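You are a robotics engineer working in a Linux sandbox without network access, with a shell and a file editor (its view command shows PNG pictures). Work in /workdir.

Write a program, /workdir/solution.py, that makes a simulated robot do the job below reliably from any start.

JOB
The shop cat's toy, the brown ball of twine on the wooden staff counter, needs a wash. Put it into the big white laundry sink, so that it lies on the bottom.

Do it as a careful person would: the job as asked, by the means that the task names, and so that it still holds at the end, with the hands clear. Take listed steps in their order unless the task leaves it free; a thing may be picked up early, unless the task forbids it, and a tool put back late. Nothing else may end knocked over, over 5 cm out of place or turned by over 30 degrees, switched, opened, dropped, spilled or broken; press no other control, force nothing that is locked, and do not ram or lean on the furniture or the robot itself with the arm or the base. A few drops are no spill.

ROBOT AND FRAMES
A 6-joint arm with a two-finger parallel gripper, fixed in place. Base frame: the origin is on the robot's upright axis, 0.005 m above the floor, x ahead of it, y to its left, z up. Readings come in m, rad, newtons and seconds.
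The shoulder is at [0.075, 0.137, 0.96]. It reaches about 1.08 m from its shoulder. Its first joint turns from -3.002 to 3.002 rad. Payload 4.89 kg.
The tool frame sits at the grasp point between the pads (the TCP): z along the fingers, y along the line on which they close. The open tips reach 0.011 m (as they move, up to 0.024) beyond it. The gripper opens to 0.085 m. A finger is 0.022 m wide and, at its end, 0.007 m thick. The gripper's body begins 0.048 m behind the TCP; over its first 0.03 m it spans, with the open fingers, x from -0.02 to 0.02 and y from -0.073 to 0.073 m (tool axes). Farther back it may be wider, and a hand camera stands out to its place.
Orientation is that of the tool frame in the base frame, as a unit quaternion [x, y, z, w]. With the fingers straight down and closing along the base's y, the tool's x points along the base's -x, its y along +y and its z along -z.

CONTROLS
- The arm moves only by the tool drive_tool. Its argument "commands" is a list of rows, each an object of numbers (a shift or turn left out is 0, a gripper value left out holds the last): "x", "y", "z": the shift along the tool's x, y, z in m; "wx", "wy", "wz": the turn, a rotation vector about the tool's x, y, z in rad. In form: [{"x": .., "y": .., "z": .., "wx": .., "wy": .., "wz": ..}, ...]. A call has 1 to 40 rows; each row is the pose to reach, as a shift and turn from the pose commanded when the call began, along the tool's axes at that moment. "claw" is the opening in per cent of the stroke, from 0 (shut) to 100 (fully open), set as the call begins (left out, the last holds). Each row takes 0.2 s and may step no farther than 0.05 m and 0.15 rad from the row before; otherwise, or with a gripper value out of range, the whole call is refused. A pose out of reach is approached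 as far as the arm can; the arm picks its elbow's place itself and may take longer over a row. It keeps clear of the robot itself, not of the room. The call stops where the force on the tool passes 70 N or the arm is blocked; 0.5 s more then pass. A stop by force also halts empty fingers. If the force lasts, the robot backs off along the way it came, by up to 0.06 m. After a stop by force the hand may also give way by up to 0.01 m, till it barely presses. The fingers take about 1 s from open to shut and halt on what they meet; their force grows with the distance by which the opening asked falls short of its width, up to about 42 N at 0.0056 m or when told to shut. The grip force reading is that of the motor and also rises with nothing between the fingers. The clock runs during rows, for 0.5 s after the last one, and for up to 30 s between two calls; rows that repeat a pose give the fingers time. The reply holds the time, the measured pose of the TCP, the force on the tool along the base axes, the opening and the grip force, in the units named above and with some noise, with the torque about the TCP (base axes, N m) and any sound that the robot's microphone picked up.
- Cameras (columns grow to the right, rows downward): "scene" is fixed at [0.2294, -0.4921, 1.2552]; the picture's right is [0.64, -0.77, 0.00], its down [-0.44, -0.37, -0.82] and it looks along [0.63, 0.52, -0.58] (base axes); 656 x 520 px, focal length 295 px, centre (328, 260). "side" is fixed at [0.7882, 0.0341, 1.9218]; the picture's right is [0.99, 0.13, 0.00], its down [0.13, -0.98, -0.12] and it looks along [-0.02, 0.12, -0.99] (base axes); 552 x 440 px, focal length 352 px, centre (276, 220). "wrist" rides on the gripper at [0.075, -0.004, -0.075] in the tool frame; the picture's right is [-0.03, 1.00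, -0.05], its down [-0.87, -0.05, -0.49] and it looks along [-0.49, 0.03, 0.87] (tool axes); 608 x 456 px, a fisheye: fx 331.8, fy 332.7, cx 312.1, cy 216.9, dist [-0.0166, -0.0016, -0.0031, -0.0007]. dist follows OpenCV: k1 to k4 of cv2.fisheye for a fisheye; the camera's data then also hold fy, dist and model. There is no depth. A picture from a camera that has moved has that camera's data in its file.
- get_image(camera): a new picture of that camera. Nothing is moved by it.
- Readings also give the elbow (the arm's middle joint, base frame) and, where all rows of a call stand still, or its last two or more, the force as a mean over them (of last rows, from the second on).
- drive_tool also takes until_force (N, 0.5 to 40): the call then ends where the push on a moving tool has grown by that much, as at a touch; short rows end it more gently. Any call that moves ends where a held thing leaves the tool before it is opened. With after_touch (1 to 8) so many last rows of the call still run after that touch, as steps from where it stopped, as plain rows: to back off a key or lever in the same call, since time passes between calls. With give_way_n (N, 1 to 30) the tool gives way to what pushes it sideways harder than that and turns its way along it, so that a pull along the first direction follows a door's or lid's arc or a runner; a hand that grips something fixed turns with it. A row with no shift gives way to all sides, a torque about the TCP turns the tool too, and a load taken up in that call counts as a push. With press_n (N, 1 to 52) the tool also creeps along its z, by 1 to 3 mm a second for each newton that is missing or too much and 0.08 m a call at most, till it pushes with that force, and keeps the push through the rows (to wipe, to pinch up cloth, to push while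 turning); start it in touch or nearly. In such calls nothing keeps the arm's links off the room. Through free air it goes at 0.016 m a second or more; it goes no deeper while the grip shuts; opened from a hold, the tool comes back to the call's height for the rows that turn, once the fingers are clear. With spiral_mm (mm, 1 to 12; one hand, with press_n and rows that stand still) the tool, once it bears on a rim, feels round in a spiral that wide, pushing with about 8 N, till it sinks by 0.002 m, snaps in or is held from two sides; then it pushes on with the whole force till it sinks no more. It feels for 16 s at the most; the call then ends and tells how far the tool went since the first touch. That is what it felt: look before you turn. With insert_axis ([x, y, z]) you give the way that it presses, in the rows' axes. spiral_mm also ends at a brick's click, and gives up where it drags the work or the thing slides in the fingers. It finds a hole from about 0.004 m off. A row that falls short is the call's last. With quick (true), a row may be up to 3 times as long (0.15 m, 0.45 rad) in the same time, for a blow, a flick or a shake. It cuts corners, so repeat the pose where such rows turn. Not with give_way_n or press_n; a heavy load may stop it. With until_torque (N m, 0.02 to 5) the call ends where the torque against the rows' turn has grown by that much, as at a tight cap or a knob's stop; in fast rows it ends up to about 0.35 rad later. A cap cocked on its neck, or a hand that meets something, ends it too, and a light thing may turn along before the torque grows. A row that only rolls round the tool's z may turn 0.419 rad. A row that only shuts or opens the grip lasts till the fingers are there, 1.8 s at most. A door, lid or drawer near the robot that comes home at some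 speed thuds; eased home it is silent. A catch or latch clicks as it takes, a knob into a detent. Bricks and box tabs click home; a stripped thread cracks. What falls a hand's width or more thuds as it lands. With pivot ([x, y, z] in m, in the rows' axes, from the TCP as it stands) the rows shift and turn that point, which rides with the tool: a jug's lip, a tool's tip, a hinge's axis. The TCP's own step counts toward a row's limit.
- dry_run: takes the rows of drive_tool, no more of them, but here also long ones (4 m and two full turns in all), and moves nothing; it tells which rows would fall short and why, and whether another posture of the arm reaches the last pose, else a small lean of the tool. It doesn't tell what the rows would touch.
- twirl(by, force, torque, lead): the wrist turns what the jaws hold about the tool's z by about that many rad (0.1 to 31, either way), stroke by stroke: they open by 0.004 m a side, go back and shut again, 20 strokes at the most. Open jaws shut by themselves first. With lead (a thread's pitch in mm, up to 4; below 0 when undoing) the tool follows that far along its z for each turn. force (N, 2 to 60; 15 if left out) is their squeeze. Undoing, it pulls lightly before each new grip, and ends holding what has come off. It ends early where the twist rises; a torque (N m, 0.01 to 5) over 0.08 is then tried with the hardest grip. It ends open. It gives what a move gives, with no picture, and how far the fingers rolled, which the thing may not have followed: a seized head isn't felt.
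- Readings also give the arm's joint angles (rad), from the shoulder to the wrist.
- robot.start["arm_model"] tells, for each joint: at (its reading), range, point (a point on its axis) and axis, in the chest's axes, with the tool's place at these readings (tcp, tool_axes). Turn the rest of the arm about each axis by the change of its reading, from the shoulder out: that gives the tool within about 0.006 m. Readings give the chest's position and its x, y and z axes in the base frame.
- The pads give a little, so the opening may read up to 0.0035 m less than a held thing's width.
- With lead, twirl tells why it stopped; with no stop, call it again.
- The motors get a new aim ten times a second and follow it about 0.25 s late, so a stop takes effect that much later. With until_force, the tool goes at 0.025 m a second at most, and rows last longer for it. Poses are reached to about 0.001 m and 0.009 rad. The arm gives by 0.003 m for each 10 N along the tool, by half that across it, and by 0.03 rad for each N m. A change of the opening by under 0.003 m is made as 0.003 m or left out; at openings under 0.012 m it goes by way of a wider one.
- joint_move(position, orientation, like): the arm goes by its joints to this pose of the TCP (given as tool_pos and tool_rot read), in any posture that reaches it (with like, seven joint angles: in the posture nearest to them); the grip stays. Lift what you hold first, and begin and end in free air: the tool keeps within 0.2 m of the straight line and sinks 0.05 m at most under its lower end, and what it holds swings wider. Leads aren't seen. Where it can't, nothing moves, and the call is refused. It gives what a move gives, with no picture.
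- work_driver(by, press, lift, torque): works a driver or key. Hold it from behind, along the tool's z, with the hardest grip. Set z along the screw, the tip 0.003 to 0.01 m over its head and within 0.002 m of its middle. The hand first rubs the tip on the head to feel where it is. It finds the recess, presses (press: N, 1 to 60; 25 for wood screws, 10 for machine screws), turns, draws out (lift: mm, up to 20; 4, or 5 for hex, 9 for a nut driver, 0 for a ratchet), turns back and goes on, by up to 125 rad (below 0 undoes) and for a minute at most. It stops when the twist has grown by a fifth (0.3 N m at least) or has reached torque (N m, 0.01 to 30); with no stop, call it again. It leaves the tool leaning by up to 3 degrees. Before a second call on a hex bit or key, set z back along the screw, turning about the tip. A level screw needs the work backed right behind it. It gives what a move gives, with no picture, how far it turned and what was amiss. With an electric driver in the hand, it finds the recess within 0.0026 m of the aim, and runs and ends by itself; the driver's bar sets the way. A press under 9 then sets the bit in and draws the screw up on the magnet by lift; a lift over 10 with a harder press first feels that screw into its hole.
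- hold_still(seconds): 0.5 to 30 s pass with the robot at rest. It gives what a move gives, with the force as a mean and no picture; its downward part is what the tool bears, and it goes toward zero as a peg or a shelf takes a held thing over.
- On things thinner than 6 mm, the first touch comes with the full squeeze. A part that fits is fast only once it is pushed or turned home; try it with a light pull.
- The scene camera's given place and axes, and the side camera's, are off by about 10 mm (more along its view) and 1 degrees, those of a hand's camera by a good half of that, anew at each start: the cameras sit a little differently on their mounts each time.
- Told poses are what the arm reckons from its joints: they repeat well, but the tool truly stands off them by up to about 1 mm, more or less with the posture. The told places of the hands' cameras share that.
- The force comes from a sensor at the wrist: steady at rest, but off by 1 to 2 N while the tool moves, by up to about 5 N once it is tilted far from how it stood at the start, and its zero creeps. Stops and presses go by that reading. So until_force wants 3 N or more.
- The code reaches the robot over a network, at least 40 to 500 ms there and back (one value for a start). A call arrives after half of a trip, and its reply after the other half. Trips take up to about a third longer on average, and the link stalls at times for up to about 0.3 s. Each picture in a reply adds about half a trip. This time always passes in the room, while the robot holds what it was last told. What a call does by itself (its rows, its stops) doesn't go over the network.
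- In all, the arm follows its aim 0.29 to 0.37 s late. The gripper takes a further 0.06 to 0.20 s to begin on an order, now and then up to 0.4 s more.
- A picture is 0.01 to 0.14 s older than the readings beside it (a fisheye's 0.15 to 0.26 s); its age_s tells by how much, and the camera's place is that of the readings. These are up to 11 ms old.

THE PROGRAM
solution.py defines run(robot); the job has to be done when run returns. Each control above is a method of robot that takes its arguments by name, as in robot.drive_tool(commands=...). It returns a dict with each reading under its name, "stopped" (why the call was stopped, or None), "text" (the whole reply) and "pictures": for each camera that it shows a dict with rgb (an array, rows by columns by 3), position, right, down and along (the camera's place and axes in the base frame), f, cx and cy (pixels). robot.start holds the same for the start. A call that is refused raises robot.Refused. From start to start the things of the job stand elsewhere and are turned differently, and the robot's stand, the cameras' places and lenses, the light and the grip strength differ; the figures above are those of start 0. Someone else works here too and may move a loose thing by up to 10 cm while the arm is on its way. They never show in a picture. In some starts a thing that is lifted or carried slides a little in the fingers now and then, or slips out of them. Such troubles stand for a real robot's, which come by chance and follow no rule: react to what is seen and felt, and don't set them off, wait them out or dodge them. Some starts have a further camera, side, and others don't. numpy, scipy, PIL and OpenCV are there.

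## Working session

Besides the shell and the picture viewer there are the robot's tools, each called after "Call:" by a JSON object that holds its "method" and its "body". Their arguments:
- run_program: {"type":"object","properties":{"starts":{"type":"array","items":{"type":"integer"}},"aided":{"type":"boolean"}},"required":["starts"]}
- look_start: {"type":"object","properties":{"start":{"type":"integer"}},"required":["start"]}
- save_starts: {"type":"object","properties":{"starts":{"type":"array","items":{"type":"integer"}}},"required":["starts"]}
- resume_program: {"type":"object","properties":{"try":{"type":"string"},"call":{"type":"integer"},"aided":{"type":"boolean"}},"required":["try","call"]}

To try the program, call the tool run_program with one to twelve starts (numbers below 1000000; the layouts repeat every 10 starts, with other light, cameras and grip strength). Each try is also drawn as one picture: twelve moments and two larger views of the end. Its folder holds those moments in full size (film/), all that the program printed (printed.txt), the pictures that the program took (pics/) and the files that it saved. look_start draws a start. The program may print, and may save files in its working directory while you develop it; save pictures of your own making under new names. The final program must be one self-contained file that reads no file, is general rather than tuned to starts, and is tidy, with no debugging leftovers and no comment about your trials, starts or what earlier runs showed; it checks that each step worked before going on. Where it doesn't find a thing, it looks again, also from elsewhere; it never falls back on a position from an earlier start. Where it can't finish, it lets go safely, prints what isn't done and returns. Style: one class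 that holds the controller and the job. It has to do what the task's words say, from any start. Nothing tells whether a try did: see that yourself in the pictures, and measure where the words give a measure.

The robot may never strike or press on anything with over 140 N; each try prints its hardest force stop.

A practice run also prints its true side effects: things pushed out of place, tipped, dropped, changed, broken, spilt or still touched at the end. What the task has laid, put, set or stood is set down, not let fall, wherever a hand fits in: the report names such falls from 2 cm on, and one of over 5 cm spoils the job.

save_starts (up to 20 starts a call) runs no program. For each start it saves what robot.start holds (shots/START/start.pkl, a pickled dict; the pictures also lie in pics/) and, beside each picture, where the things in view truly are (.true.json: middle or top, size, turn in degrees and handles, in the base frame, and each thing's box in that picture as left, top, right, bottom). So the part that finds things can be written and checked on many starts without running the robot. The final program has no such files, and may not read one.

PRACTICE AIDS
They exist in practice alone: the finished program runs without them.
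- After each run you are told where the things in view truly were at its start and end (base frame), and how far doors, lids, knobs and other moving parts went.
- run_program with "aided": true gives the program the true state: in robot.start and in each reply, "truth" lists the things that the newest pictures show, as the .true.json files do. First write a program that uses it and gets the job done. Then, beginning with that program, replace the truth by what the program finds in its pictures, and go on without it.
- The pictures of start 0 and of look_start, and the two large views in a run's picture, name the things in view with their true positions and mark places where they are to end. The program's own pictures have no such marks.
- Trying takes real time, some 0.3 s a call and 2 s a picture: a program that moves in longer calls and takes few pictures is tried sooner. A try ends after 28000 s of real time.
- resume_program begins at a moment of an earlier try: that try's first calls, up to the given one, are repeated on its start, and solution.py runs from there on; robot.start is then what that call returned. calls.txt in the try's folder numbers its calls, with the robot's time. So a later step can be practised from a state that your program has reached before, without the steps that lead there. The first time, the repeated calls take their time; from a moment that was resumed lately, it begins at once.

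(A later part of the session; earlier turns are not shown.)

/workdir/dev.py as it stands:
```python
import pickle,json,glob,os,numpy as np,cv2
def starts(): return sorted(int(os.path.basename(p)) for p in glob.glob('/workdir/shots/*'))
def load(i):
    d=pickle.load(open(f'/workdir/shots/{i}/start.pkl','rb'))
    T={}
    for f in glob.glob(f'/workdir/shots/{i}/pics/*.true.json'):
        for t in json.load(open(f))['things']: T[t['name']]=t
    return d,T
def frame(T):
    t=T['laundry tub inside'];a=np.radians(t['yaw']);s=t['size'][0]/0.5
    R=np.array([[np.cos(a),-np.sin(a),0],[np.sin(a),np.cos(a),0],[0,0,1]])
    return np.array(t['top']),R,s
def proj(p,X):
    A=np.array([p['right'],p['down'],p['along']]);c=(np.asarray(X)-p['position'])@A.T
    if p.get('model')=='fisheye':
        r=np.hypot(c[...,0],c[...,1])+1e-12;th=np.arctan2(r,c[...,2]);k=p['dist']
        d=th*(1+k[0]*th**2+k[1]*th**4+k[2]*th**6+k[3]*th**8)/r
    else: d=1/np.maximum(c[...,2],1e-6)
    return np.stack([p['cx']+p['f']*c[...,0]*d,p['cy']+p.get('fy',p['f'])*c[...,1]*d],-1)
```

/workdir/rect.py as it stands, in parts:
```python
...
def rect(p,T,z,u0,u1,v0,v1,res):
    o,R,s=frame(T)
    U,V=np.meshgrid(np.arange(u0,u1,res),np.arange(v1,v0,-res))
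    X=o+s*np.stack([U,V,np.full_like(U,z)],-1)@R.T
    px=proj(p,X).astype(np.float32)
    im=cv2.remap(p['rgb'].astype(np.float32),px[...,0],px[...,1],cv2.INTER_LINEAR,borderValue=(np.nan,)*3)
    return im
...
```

View /workdir/v/rect.png

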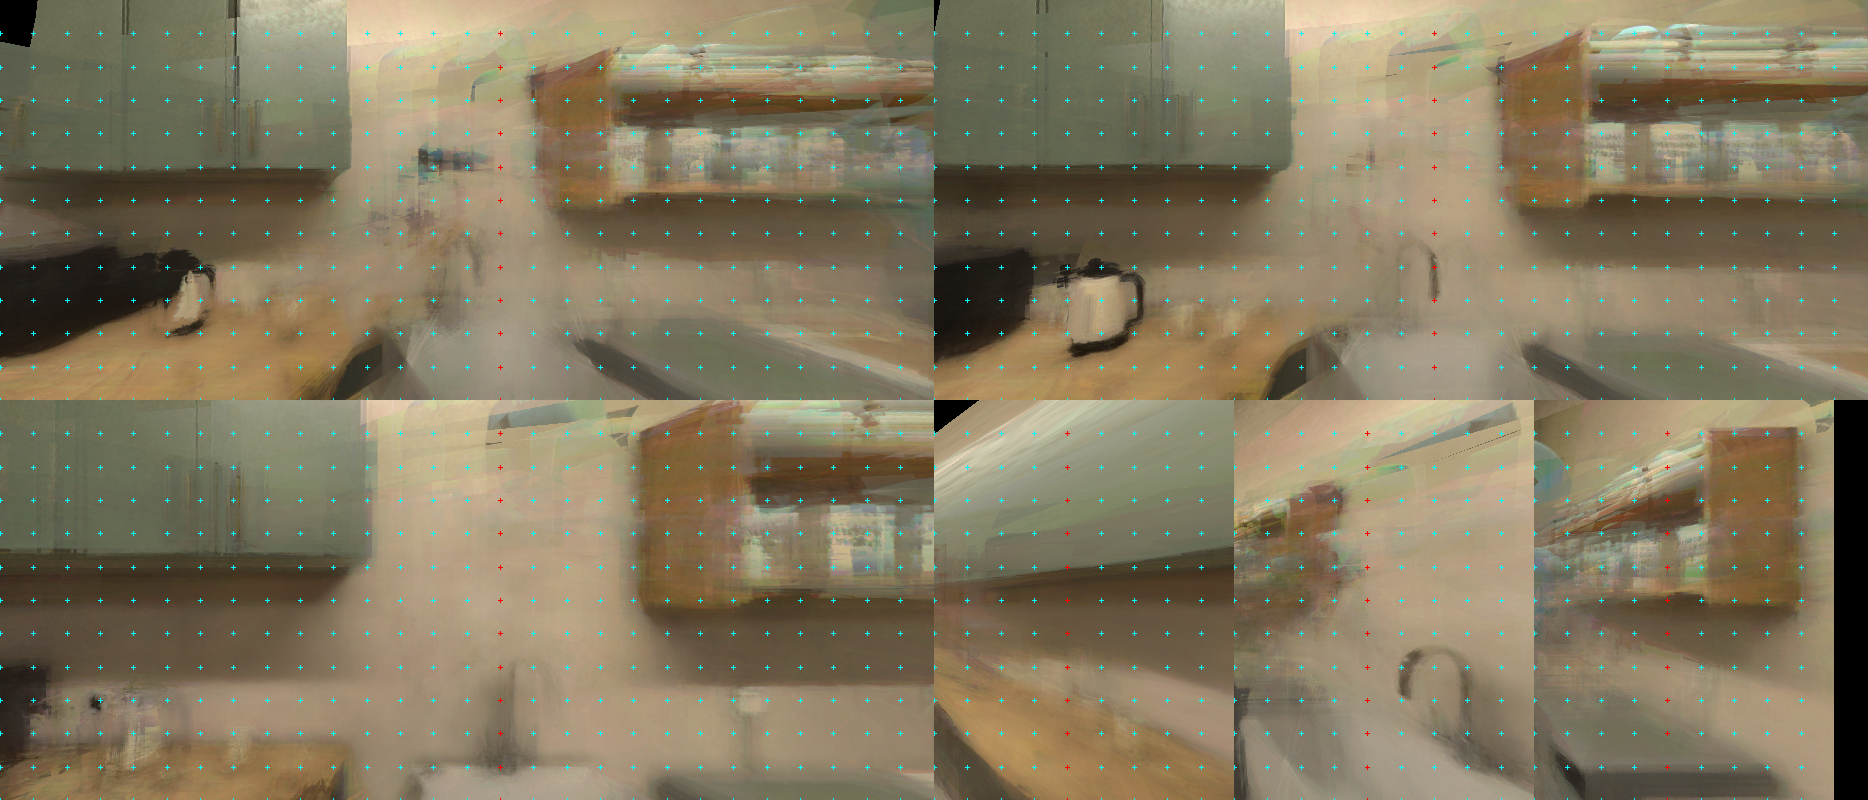

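```bash
cd /workdir; cat > rect3.py <<'E'
from dev import *
from scipy.spatial.transform import Rotation as Ro
def plane(d,fn,a0,a1,b0,b1,res):
    p=d['pictures']['wrist']
    U,V=np.meshgrid(np.arange(a0,a1,res),np.arange(b1,b0,-res))
    X=d['tool_pos']+np.stack(fn(U,V),-1)@Ro.from_quat(d['tool_rot']).as_matrix().T
    px=proj(p,X).astype(np.float32)
    return cv2.remap(p['rgb'].astype(np.float32),px[...,0],px[...,1],cv2.INTER_LINEAR,borderValue=(np.nan,)*3)
def grid(im,u0,u1,v0,v1,res):
    im=np.ascontiguousarray((255*(np.nan_to_num(im)/255)**.6).clip(0,255).astype(np.uint8))
    for u in np.arange(np.ceil(u0*100),u1*100)/100:
        for v in np.arange(np.ceil(v0*100),v1*100)/100:
            cv2.drawMarker(im,(round((u-u0)/res),round((v1-v)/res)),(0,255,255) if abs(u)>.001 and abs(v)>.001 else (255,0,0),cv2.MARKER_CROSS,5)
    return im
D=[load(i)[0] for i in starts()]
a=(-0.08,0.08,-0.06,0.03,0.0002)
A=grid(np.nanmedian([plane(d,lambda U,V:(U*0+.011,U,V),*a) for d in D],0),*a)
a=(-0.04,0.04,-0.06,0.03,0.0002)
B=[grid(np.nanmedian([plane(d,lambda U,V:(U,U*0+y,V),*a) for d in D],0),*a) for y in (-.0427,.0427)]
top=np.hstack([A]+B)
bot=np.hstack([load(i)[0]['pictures']['scene']['rgb'] for i in (9,3)]);bot=np.pad(bot,((0,0),(0,top.shape[1]-bot.shape[1]),(0,0)))
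cv2.imwrite('v/rect.png',np.vstack([top,bot])[...,::-1])
np.set_printoptions(precision=3,suppress=True)
P=np.array([np.r_[(d['pictures']['wrist']['position']-d['tool_pos'])@Ro.from_quat(d['tool_rot']).as_matrix(),d['pictures']['wrist']['along']@Ro.from_quat(d['tool_rot']).as_matrix()] for d in D]);print(P.min(0),P.mean(0),P.max(0))
print(np.array([d['pictures']['scene']['position'] for d in D])[20:])
E
python3 rect3.py 2>/dev/null
```

```text
[ 0.073 -0.006 -0.079 -0.501 -0.068  0.865] [ 0.079  0.    -0.076 -0.436 -0.004  0.897] [ 0.084  0.007 -0.068 -0.352  0.069  0.934]
[[ 0.23  -0.492  1.256]
 [ 0.063  0.499  1.353]
 [ 0.061 -0.492  1.262]
 [ 0.226 -0.502  1.476]
 [ 0.228  0.494  1.404]
 [ 0.408  0.489  1.249]
 [ 0.225  0.487  1.357]
 [ 0.398 -0.643  1.43 ]
 [ 0.399 -0.644  1.506]
 [ 0.4   -0.495  1.43 ]
 [ 0.23  -0.641  1.257]
 [ 0.06   0.645  1.512]
 [ 0.058  0.491  1.419]
 [ 0.226 -0.496  1.476]
 [ 0.229  0.488  1.253]
 [ 0.402  0.486  1.25 ]
 [ 0.405  0.488  1.514]
 [ 0.4    0.639  1.433]
 [ 0.225  0.486  1.356]
 [ 0.398  0.487  1.438]]
```

View /workdir/v/rect.png

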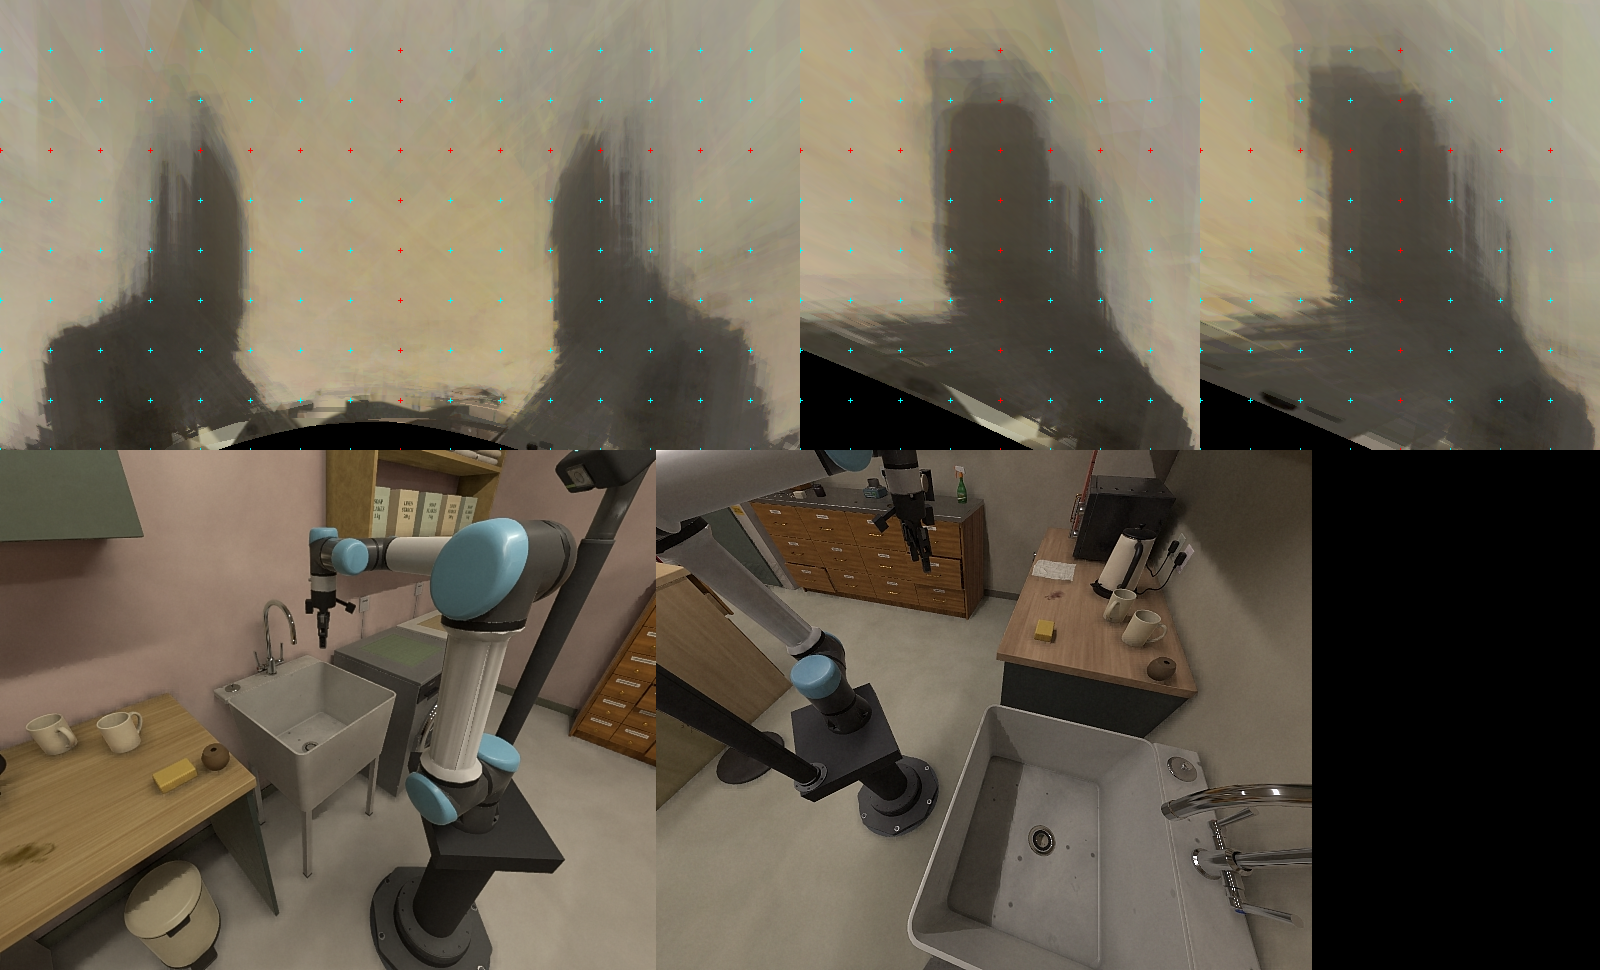

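```bash
cd /workdir; mkdir -p parts; cat > parts/00_head.py <<'E'
"""Put the ball of twine from the wooden counter onto the bottom of the laundry sink.

The outlines of sink and counter are fitted to the pictures, which gives their place, turn and
size and corrects the cameras' mounts. The ball is found by its colour and measured by its
outline. Every move is checked against the furniture and the things on the counter, and the
ball is set down by touch.
"""
import itertools

import cv2
import numpy as np
from scipy import ndimage
from scipy.optimize import least_squares
from scipy.spatial.transform import Rotation

# The furniture's shape, in metres at its nominal size, in the "room frame": from the middle of
# the sink's bottom, u runs along the wall away from the counter, v toward the wall, w up.
SINK_BOTTOM = 0.545
RIM_U, RIM_V, RIM_W, RIM_WIDTH = 0.270, 0.235, 0.330, 0.010
DRAIN, DRAIN_RING = np.array([0.0, 0.037, 0.0]), 0.024
COUNTER_END, COUNTER_FRONT, COUNTER_TOP, COUNTER_SLAB = -0.440, -0.262, 0.367, 0.030
WALL = 0.355

# The gripper, in the tool frame.
STROKE = 0.085
PAD_HALF_WIDTH, PAD_TIP = 0.011, 0.011
UP = np.array([0.0, 0.0, 1.0])


E
cat > parts/10_funcs.py <<'E'
def turn(rotvec):
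    """Rotation matrix of a rotation vector."""
    return Rotation.from_rotvec(rotvec).as_matrix()


def unit(vectors):
    return vectors / (np.linalg.norm(vectors, axis=-1, keepdims=True) + 1e-12)


def sample(image, pixels):
    """Values of a float image at (column, row) places of any shape; NaN outside it."""
    flat = np.clip(np.nan_to_num(pixels, nan=-9.0), -9, 9000).reshape(-1, 2).astype(np.float32)
    count = len(flat)
    flat = np.pad(flat, ((0, 1024 - count % 1024), (0, 0))).reshape(-1, 1024, 2)
    values = cv2.remap(image, flat, None, cv2.INTER_LINEAR, borderValue=(np.nan,) * 4)
    return values.reshape((-1,) + image.shape[2:])[:count].reshape(pixels.shape[:-1] + image.shape[2:])


def lattice(*axes):
    """All combinations of the axes' values, as an array of points."""
    return np.stack(np.meshgrid(*axes, indexing="ij"), axis=-1)


E
cat > parts/20_class.py <<'E'
class TwineJob:
    """Sees, plans and drives the arm."""

    def __init__(self, robot):
        self.robot = robot
        self.state = robot.start
        self.mount = {name: np.zeros(6) for name in robot.start["pictures"]}
        self.room = None  # x, y, z, yaw and scale of the room frame

E
cat > parts/30_cam.py <<'E'
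    # ------------------------------------------------------------------ cameras

    def make_view(self, name, reply):
        """A picture with its camera's data and the images derived from it."""
        view = dict(reply["pictures"][name], name=name)
        view["axes"] = np.array([view["right"], view["down"], view["along"]], float)
        view["tool"] = (np.array(self.state["tool_pos"]),
                        Rotation.from_quat(self.state["tool_rot"]).as_matrix())
        view["opening"] = self.state["opening"]
        rgb = cv2.GaussianBlur(np.asarray(view["rgb"], np.float32), (0, 0), 0.7) + 6.0
        view["light"] = np.log(rgb.mean(axis=2))
        view["warmth"] = (rgb[..., 0] - rgb[..., 2]) / (rgb[..., 0] + rgb[..., 2] + 20.0)
        return view

    def project(self, view, points, mount=None):
        """Pixels of base-frame points; NaN where the camera faces away from them."""
        mount = self.mount[view["name"]] if mount is None else mount
        local = ((points - view["position"]) @ view["axes"].T - mount[:3]) @ turn(mount[3:])
        radius = np.hypot(local[..., 0], local[..., 1]) + 1e-12
        angle = np.arctan2(radius, local[..., 2])
        gain = np.where(angle < 1.2, self.lens(view, angle) / radius, np.nan)
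        return (local[..., :2] * gain[..., None] * [view["f"], view.get("fy", view["f"])]
                + [view["cx"], view["cy"]])

    @staticmethod
    def lens(view, angle):
        """Distance from the picture's centre, in focal lengths, of a ray at this angle."""
        if view.get("model") != "fisheye":
            return np.tan(angle)
        return angle * np.polyval([*view["dist"][::-1], 1.0], angle * angle)

    def eye(self, view):
        return view["position"] + self.mount[view["name"]][:3] @ view["axes"]

E
cat > parts/40_room.py <<'E'
    # ---------------------------------------------------------------- furniture

    def to_base(self, points, room=None):
        room = self.room if room is None else room
        return room[:3] + room[4] * np.asarray(points) @ turn(UP * room[3]).T

    def to_room(self, points, room=None):
        room = self.room if room is None else room
        return (points - room[:3]) @ turn(UP * room[3]) / room[4]

    @staticmethod
    def edge(start, end, count):
        """Points on a straight edge, each with the direction to its left."""
        left = np.cross(UP, unit(np.subtract(end, start)))
        return np.hstack([np.linspace(start, end, count), np.tile(left, (count, 1))])

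    def outlines(self, eye):
        """Points and inward directions of the rim, the counter's edge and the drain's ring."""
        u, v, w = RIM_U, RIM_V, RIM_W
        rim = np.vstack([self.edge([-u, v - 0.04, w], [-u, 0.04 - v, w], 14),
                         self.edge([0.04 - u, -v, w], [u - 0.04, -v, w], 16),
                         self.edge([u, 0.04 - v, w], [u, v - 0.04, w], 14)])
        u, v = COUNTER_END, COUNTER_FRONT
        front = COUNTER_TOP - COUNTER_SLAB * (eye[1] < v)
        end = COUNTER_TOP - COUNTER_SLAB * (eye[0] > u)
        counter = np.vstack([self.edge([u - 0.55, v, front], [u - 0.02, v, front], 16),
                             self.edge([u, v + 0.02, end], [u, WALL - 0.08, end], 16)])
        angles = np.linspace(0, 2 * np.pi, 12, endpoint=False)
        out = np.column_stack([np.cos(angles), np.sin(angles), 0 * angles])
        return {"rim": rim, "counter": counter, "drain": np.hstack([DRAIN + DRAIN_RING * out, -out])}

    def guess_rooms(self, views, count=8):
        """Coarse search over place, turn and size for the rim and the counter's corner."""
        cell, bins, reach, border = 0.015, 24, 80, 80
        axis = (np.arange(-3 * (reach + border), 3 * (reach + border)) - 1) * cell / 3
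        near = np.abs(axis) < 1.5
        places = lattice(*[np.arange(-reach, reach) * cell] * 2)
        lines = self.outlines([0.0, -1.0])
        guesses = []
        for scale in np.arange(0.91, 1.1, 0.03):
            plane = lattice(axis[near], axis[near], [scale * (SINK_BOTTOM + RIM_W + 0.008)])[:, :, 0]
            maps = {kind: np.zeros((bins, len(axis), len(axis)), np.float32) for kind in ("rim", "counter")}
            for view in views:
                pixels = self.project(view, plane)
                light, warmth = (cv2.GaussianBlur(sample(view[key], pixels), (0, 0), 1.2)
                                 for key in ("light", "warmth"))
                xx, xy = np.gradient(np.gradient(light, axis=0))
                yy = np.gradient(np.gradient(light, axis=1), axis=1)
                wx, wy = np.gradient(warmth)
                for k in range(bins):
                    c, s = np.float32([np.cos(2 * np.pi * k / bins), np.sin(2 * np.pi * k / bins)])
                    ridge = (-(c * c * xx + 2 * c * s * xy + s * s * yy)
                             - 2 * np.abs(c * s * (yy - xx) + (c * c - s * s) * xy))
                    step = c * wx + s * wy - 2 * np.abs(c * wy - s * wx)
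                    for kind, strength in (("rim", ridge / 0.025), ("counter", step / 0.02)):
                        strength = np.minimum(np.fmax(strength, 0), 1)
                        maps[kind][k][np.ix_(near, near)] += cv2.blur(cv2.dilate(strength, np.ones((7, 7))), (5, 5))
            maps = {kind: stack[:, 1::3, 1::3].copy() for kind, stack in maps.items()}
            for yaw in np.radians(np.arange(0, 360, 3)):
                axes = turn(UP * yaw)[:2, :2]
                total = np.zeros(places.shape[:2], np.float32)
                for kind, stack in maps.items():
                    for line in lines[kind][::2]:
                        i, j = border + np.round(scale * axes @ line[:2] / cell).astype(int)
                        k = round((yaw + np.arctan2(line[4], line[3])) * bins / (2 * np.pi)) % bins
                        total += stack[k, i:i + 2 * reach, j:j + 2 * reach]
                total[places @ axes[:, 1] < RIM_V] = 0  # the robot stands in front of the sink
                best = np.unravel_index(total.argmax(), total.shape)
                guesses.append((total[best], np.array([*places[best], scale * SINK_BOTTOM, yaw, scale])))
        chosen = []
        for _, room in sorted(guesses, key=lambda guess: -guess[0]):
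            corners = self.to_base(lines["rim"][::14, :3], room)
            if all(np.abs(corners - other).max() > 0.05 for other, _ in chosen):
                chosen.append((corners, room))
            if len(chosen) == count:
                break
        return [room for _, room in chosen]

    def trace(self, view, kind, points, across, along, reach):
        """Look for an outline within `reach` pixels of where its points should appear.

        Returns which points were found, their pixels and the outline's normals in the picture.
        """
        pixels = self.project(view, points)
        tangents = unit(self.project(view, points + 0.001 * along) - pixels)
        normals = tangents[:, ::-1] * [1, -1]
        gain = 1000 * np.sum((self.project(view, points + 0.001 * across) - pixels) * normals, axis=1)
        normals *= np.sign(gain)[:, None]
        offsets = np.arange(-reach, reach + 0.1, 0.25)

        def profile(key, shift):
            return sample(view[key], pixels[:, None] + (offsets + shift)[..., None] * normals[:, None])

        if kind == "counter":
            strength = (profile("warmth", 1.5) - profile("warmth", -1.5)) / 0.05
        elif kind == "pad":
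            strength = (np.exp(profile("light", -1.0)) - np.exp(profile("light", 1.0))) / 15.0
        else:
            flank = np.maximum(1.8, 0.8 * RIM_WIDTH * np.abs(gain))[:, None]
            sides = np.array([profile("light", flank), profile("light", -flank)])
            contrast = (profile("light", 0.0) - sides) / (0.05 if kind == "rim" else -0.15)
            strength = 0.7 * contrast.min(axis=0) + 0.3 * contrast.mean(axis=0)
        strength = np.nan_to_num(strength)
        best = (strength * (1 - 0.5 * (offsets / reach) ** 2)).argmax(axis=1)
        found = (strength[np.arange(len(best)), best] > 1) & (np.abs(offsets[best]) < reach - 0.3)
        return found, (pixels + offsets[best, None] * normals)[found], normals[found]

    def trace_pads(self, view, reach):
        """The far edges and tips of the open pads, which tie the wrist camera to the tool."""
        side = [[-PAD_HALF_WIDTH, 0, z, 1, 0, 0, 0, 0, 1] for z in np.linspace(-0.022, 0.006, 8)]
        tip = [[x, 0, PAD_TIP, 0, 0, -1, 1, 0, 0] for x in np.linspace(-0.007, 0.007, 5)]
        edges = np.array(2 * (side + tip), float)
        edges[:, 1] = np.repeat([-0.5, 0.5], len(edges) // 2) * STROKE
        position, axes = view["tool"]
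        points = position + edges[:, :3] @ axes.T
        found, pixels, normals = self.trace(view, "pad", points, edges[:, 3:6] @ axes.T,
                                            edges[:, 6:] @ axes.T, reach)
        return points[found], pixels, normals

    def fit_room(self, views, room, reaches=(14, 8, 4, 2.5)):
        """Refine the room frame and the cameras' mounts; also count the outline points found."""
        names = sorted(self.mount)
        spread = np.concatenate([np.array([0.008, 0.008, 0.012, 0.012, 0.012, 0.012])
                                 * (0.55 if name == "wrist" else 1.0) for name in names])
        guess = np.concatenate([room] + [self.mount[name] for name in names])
        before = self.mount

        def mounts(x):
            return dict(zip(names, x[5:].reshape(-1, 6)))

        def misfit(x, matches, noise):
            errors = []
            for view, in_room, points, pixels, normals in matches:
                shown = self.project(view, self.to_base(points, x[:5]) if in_room else points,
                                     mounts(x)[view["name"]])
                error = np.nan_to_num(np.sum((shown - pixels) * normals, axis=1)) / noise
                errors.append(np.sign(error) * np.sqrt(np.log1p(error * error)))
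            return np.concatenate(errors + [x[5:] / spread, [(x[2] - SINK_BOTTOM * x[4]) / 0.007,
                                                             (x[4] - 1) / 0.07]])

        for reach in reaches:
            matches, counts = [], {"rim": 0, "counter": 0, "drain": 0}
            for view in views:
                parts = []
                for kind, lines in self.outlines(self.to_room(self.eye(view), guess[:5])).items():
                    across = lines[:, 3:] @ turn(UP * guess[3]).T
                    found, pixels, normals = self.trace(view, kind, self.to_base(lines[:, :3], guess[:5]),
                                                        across, np.cross(UP, across), reach)
                    parts.append((lines[found, :3], pixels, normals))
                    counts[kind] += found
                matches.append((view, True, *map(np.vstack, zip(*parts))))
                if view["name"] == "wrist" and view["opening"] > STROKE - 0.002:
                    matches.append((view, False, *self.trace_pads(view, 2.5 * reach)))
            guess = least_squares(misfit, guess, args=(matches, reach / 4), x_scale=0.01, max_nfev=8).x
            self.mount = mounts(guess)
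        self.mount = before
        return guess[:5], mounts(guess), counts

E
cat > build.sh <<'E'
cat /workdir/parts/*.py > /workdir/solution.py
E
sh build.sh
cat > t_room.py <<'E'
import sys,time,types
from dev import *
import solution as S
np.set_printoptions(precision=3,suppress=True,linewidth=200)
cams=sys.argv[1].split(',')
for i in ([int(a) for a in sys.argv[2:]] or starts()):
    d,T=load(i);o,R,s=frame(T)
    J=S.TwineJob(types.SimpleNamespace(start=d))
    V=[J.make_view(c,d) for c in cams]
    t=time.time();G=J.guess_rooms(V);t1=time.time()
    tr=np.r_[o,np.arctan2(R[1,0],R[0,0]),s]
    def err(r):
        e=r-tr;e[3]=(e[3]+np.pi)%(2*np.pi)-np.pi;return e
    F=[J.fit_room(V,g) for g in G]
    sc=[sum(c.sum() for c in f[2].values()) for f in F];b=int(np.argmax(sc))
    print(i,b,err(F[b][0]),' '.join(f'{x}{"*" if np.abs(err(f[0])).max()<.05 else ""}' for x,f in zip(sc,F)),[round(float((c>0).mean()),2) for c in F[b][2].values()],round(t1-t,1),round(time.time()-t1,1),flush=True)
E
export OMP_NUM_THREADS=1 OPENBLAS_NUM_THREADS=1; python3 t_room.py scene,wrist
```

```text
0 0 [-0.009 -0.006 -0.004 -0.002 -0.007] 134* 112* 100* 100* 78* 118* 60 36 [1.0, 1.0, 0.83] 3.6 1.0
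1 0 [-0.016 -0.008 -0.005 -0.    -0.011] 125* 95 78 125* 119* 81 123* 81 [1.0, 0.72, 0.67] 3.3 1.1
2 0 [-0.009 -0.002 -0.011  0.001 -0.009] 123* 123* 83 80 123* 78 123* 58 [1.0, 1.0, 1.0] 3.4 1.0
3 3 [ 0.006  0.006 -0.007 -0.001 -0.008] 112* 98* 115* 121* 92* 91* 50 40 [0.75, 1.0, 1.0] 3.5 1.0
4 1 [-0.009  0.009 -0.001 -0.017 -0.006] 129* 132* 130* 129* 131* 50 127* 110* [0.98, 1.0, 0.42] 3.2 1.0
5 0 [-0.011  0.006 -0.008 -0.018 -0.001] 138* 135* 136* 44 126* 120* 61 97* [1.0, 1.0, 1.0] 3.7 1.0
6 1 [-0.015  0.009 -0.    -0.008  0.002] 120* 121* 114* 98* 113* 120* 100* 101* [1.0, 0.81, 1.0] 3.4 1.1
7 0 [-0.009  0.014  0.001 -0.014 -0.003] 112* 90* 102* 88* 110* 112* 103* 78* [1.0, 0.88, 1.0] 3.4 1.0
8 1 [-0.03   0.004  0.002 -0.003 -0.003] 127* 131* 116* 126* 66 88 46 99* [0.82, 1.0, 1.0] 3.4 1.0
9 0 [-0.008  0.007 -0.009 -0.001 -0.014] 137* 120* 137* 125* 137* 129* 114* 114* [1.0, 1.0, 1.0] 3.5 1.1
10 0 [-0.014  0.004 -0.009  0.013 -0.014] 126* 93* 121* 80 60 120* 67 67 [1.0, 1.0, 1.0] 3.5 1.1
11 0 [-0.017 -0.008  0.    -0.03  -0.007] 116* 116* 116* 71 54 103* 39 116* [1.0, 0.91, 0.5] 3.4 1.0
12 0 [-0.014 -0.01  -0.012 -0.002 -0.012] 142* 74 90 66 142* 109* 116* 82 [1.0, 1.0, 1.0] 3.4 1.1
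13 0 [-0.017  0.004 -0.009 -0.001 -0.019] 126* 99* 126* 66 64 103* 82* 63 [0.93, 1.0, 1.0] 3.7 1.1
14 7 [-0.004  0.016 -0.003 -0.019 -0.01 ] 116* 116* 76 118* 111* 98* 73 119* [1.0, 1.0, 0.92] 3.5 1.1
15 3 [-0.009  0.019 -0.    -0.012 -0.007] 122* 123* 122* 128* 65 122* 122* 60 [1.0, 1.0, 1.0] 3.4 1.0
16 5 [-0.013  0.019 -0.004 -0.008 -0.004] 125* 118* 122* 118* 113* 128* 122* 119* [0.98, 1.0, 0.92] 3.5 1.1
17 0 [ 0.004  0.01  -0.009 -0.007 -0.018] 121* 119* 118* 118* 45 53 118* 36 [0.93, 1.0, 0.33] 3.4 1.1
18 0 [-0.013  0.002  0.005 -0.006 -0.001] 116* 116* 116* 40 76 48 63 67 [0.86, 0.69, 1.0] 3.6 1.0
19 0 [-0.007  0.012  0.001 -0.006 -0.002] 135* 135* 135* 96* 88* 135* 134* 135* [1.0, 1.0, 1.0] 3.6 1.1
120 0 [-0.011  0.003 -0.009 -0.008 -0.005] 145* 85 86 94 48 63 144* 36 [1.0, 1.0, 0.75] 3.5 1.1
231 0 [-0.018 -0.006 -0.009 -0.008 -0.02 ] 121* 121* 91* 94* 77 94* 108* 59 [1.0, 0.62, 1.0] 3.5 1.1
342 1 [-0.014 -0.01  -0.011  0.001 -0.01 ] 112* 136* 90 74 81 115* 67 112* [1.0, 1.0, 1.0] 3.9 1.1
453 0 [-0.006  0.006 -0.009 -0.001 -0.016] 105* 82* 71 38 42 69 79* 26 [1.0, 0.25, 1.0] 3.7 1.1
564 0 [-0.004  0.013 -0.002 -0.018 -0.003] 126* 126* 126* 126* 126* 36 26 58 [0.91, 1.0, 1.0] 3.8 1.1
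675 0 [-0.008  0.009 -0.007 -0.028 -0.012] 126* 125* 124* 120* 125* 87 42 125* [1.0, 1.0, 0.17] 3.6 1.2
786 3 [-0.006  0.018 -0.006 -0.016 -0.007] 116* 108* 105* 117* 108* 98* 89* 64 [0.98, 0.91, 0.92] 3.6 1.1
897 0 [-0.012  0.004 -0.008 -0.003 -0.015] 149* 103* 112* 146* 132* 73 92 60 [1.0, 0.94, 1.0] 3.7 1.0
908 2 [-0.033 -0.011  0.003 -0.002 -0.001] 116* 103* 126* 53 81 91* 52 32 [0.89, 0.94, 0.92] 3.6 1.1
1019 6 [-0.011  0.002  0.002 -0.008  0.004] 146* 141* 92* 103* 144* 61* 147* 68* [1.0, 1.0, 1.0] 3.6 1.1
50020 0 [-0.006  0.005 -0.013 -0.013 -0.007] 137* 85 134* 54 108* 81 131* 64 [0.91, 1.0, 0.42] 3.7 1.3
60021 0 [-0.014 -0.002 -0.008 -0.003 -0.014] 116* 115* 81 115* 57 45 62 64 [1.0, 0.5, 0.83] 3.8 1.0
70022 0 [-0.01   0.002 -0.008  0.002 -0.01 ] 133* 124* 63 132* 101 78 71 97 [1.0, 0.84, 1.0] 3.4 1.0
80023 0 [ 0.001  0.017 -0.004 -0.002 -0.007] 128* 59 106* 103* 61 49 127* 55 [0.7, 0.97, 1.0] 3.5 1.1
90024 5 [-0.005  0.015 -0.002 -0.01  -0.011] 123* 122* 73 117* 101* 126* 72 119* [1.0, 1.0, 0.42] 3.4 1.1
100025 4 [-0.009  0.004 -0.009 -0.014 -0.011] 139* 139* 52 122* 140* 122* 56 107* [1.0, 0.97, 1.0] 3.6 1.0
200026 1 [-0.023  0.005 -0.001 -0.014  0.002] 133* 135* 103* 121* 117* 85* 82* 105* [1.0, 1.0, 1.0] 3.4 1.0
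300027 0 [-0.013  0.002 -0.01  -0.009 -0.014] 131* 104* 107* 131* 61 53 42 131* [1.0, 1.0, 1.0] 3.6 1.1
400028 0 [-0.011  0.023 -0.    -0.01  -0.011] 122* 106* 64 107* 115* 120* 106* 121* [1.0, 1.0, 0.42] 3.5 1.1
999999 0 [-0.008  0.007 -0.01  -0.002 -0.009] 135* 135* 110* 105* 29 99* 55 48* [1.0, 0.91, 1.0] 3.6 1.1
```

```bash
cd /workdir; sed -i 's/+ \[view\["cx"\], view\["cy"\]\])/+ [view["cx"] - 0.5, view["cy"] - 0.5])/' parts/30_cam.py; sh build.sh; cat > t_model.py <<'E'
import sys,time,types
from dev import *
import solution as S
from scipy.optimize import least_squares
np.set_printoptions(precision=4,suppress=True,linewidth=200)
names=['RIM_U','RIM_V','RIM_W','COUNTER_END','COUNTER_FRONT','COUNTER_SLAB','DRAIN_RING','PAD_HALF_WIDTH','PAD_TIP','STROKE']
def setp(p):
    for n,v in zip(names,p): setattr(S,n,v)
    S.DRAIN=np.array([0,p[-2],p[-1]])
p=np.array([getattr(S,n) for n in names]+[*S.DRAIN[1:]])
for it in range(3):
  H=np.zeros((len(p),)*2);g=np.zeros(len(p));M=[];E=[];rms=[]
  for i in starts():
    setp(p)
    d,T=load(i);o,R,s=frame(T);tr=np.r_[o,np.arctan2(R[1,0],R[0,0]),s]
    J=S.TwineJob(types.SimpleNamespace(start=d));V=[J.make_view(c,d) for c in ('scene','side','wrist')]
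    room,J.mount,_=J.fit_room(V,tr,(14,14,8,8,4,2.5));E.append(room-tr)
    ms=[]
    for v in V:
        eye=J.to_room(J.eye(v),room)
        for k,l in J.outlines(eye).items():
            a=l[:,3:]@S.turn(S.UP*room[3]).T
            ms.append((v,k,eye,*J.trace(v,k,J.to_base(l[:,:3],room),a,np.cross(S.UP,a),3)))
    pp,ppx,pn=J.trace_pads(V[2],8);tp,tR=V[2]['tool'];pl=(pp-tp)@tR;side=np.abs(pl[:,0]+S.PAD_HALF_WIDTH)<1e-6
    def f(x):
        setp(x[:len(p)]);y=x[len(p):];m=dict(zip(('scene','side','wrist'),y[5:].reshape(3,6)));r=[]
        for v,k,eye,fo,px,n in ms: r.append(np.sum((J.project(v,J.to_base(J.outlines(eye)[k][fo,:3],y[:5]),m[v['name']])-px)*n,1))
        q=pl.copy();q[side,0]=-S.PAD_HALF_WIDTH;q[~side,2]=S.PAD_TIP;q[:,1]=np.sign(q[:,1])*S.STROKE/2
        r.append(np.sum((J.project(V[2],tp+q@tR.T,m['wrist'])-ppx)*pn,1))
        r=np.nan_to_num(np.concatenate(r))/.4
        return np.r_[np.sign(r)*np.sqrt(np.log1p(r*r)),(y[:5]-tr)/[.0005,.0005,.0005,.005,.001],y[5:]/np.repeat([.008,.012,.008,.012,.005,.007],3),(S.STROKE-.0853)/.001]
    x0=np.r_[room,J.mount['scene'],J.mount['side'],J.mount['wrist']]
    y=least_squares(lambda y:f(np.r_[p,y]),x0,x_scale=.01,max_nfev=20).x
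    x=np.r_[p,y];r=f(x);Jm=np.array([(f(x+1e-6*e)-r)/1e-6 for e in np.eye(len(x))]).T
    A,B=Jm[:,:len(p)],Jm[:,len(p):];A=A-B@np.linalg.lstsq(B,A,rcond=None)[0]
    H+=A.T@A;g+=A.T@r;M.append(y[5:]);rms.append((np.median(np.abs(r)),len(pl)))
  p=p-1.5*np.linalg.solve(H,g);print(dict(zip(names+['dv','dw'],p.round(4).tolist())));print('err',np.mean(E,0),np.std(E,0),np.mean(rms,0),np.min(rms,0))
print(np.mean(M,0).reshape(3,6));print(np.std(M,0).reshape(3,6))
E
export OMP_NUM_THREADS=1 OPENBLAS_NUM_THREADS=1; time python3 t_model.py
```

```text
{'RIM_U': 0.2737, 'RIM_V': 0.2433, 'RIM_W': 0.3034, 'COUNTER_END': -0.4459, 'COUNTER_FRONT': -0.2667, 'COUNTER_SLAB': 0.0335, 'DRAIN_RING': 0.0246, 'PAD_HALF_WIDTH': 0.0108, 'PAD_TIP': 0.0088, 'STROKE': 0.0853, 'dv': 0.0266, 'dw': -0.002}
err [-0.0068  0.0063 -0.0051 -0.0065 -0.0055] [0.008  0.0089 0.005  0.0076 0.0051] [ 0.6879 23.25  ] [ 0.5056 16.    ]
{'RIM_U': 0.2726, 'RIM_V': 0.2386, 'RIM_W': 0.3108, 'COUNTER_END': -0.4446, 'COUNTER_FRONT': -0.2615, 'COUNTER_SLAB': 0.0326, 'DRAIN_RING': 0.0247, 'PAD_HALF_WIDTH': 0.0114, 'PAD_TIP': 0.0109, 'STROKE': 0.0852, 'dv': 0.0301, 'dw': 0.0087}
err [ 0.0044 -0.0001  0.0023  0.0039  0.001 ] [0.0032 0.0035 0.0021 0.0051 0.0033] [ 0.5115 23.15  ] [ 0.4193 16.    ]
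{'RIM_U': 0.273, 'RIM_V': 0.2402, 'RIM_W': 0.3096, 'COUNTER_END': -0.4453, 'COUNTER_FRONT': -0.2634, 'COUNTER_SLAB': 0.033, 'DRAIN_RING': 0.0247, 'PAD_HALF_WIDTH': 0.0126, 'PAD_TIP': 0.0087, 'STROKE': 0.0853, 'dv': 0.0286, 'dw': 0.0063}
err [-0.0022  0.0009 -0.001   0.0007 -0.0014] [0.0014 0.002  0.0014 0.0048 0.0021] [ 0.4353 23.15  ] [ 0.3287 14.    ]
[[-0.0008 -0.0021  0.0026  0.0003  0.0008 -0.0003]
 [ 0.0001  0.0013  0.0001  0.0009  0.0004 -0.0024]
 [ 0.0004 -0.0006 -0.002  -0.0009 -0.0014 -0.0022]]
[[0.0061 0.0052 0.0086 0.0092 0.0089 0.0087]
 [0.0029 0.004  0.0072 0.0054 0.0056 0.0048]
 [0.0036 0.0035 0.0073 0.0066 0.0058 0.0057]]
real	2m49.029s
user	2m42.199s
sys	0m0.346s
```

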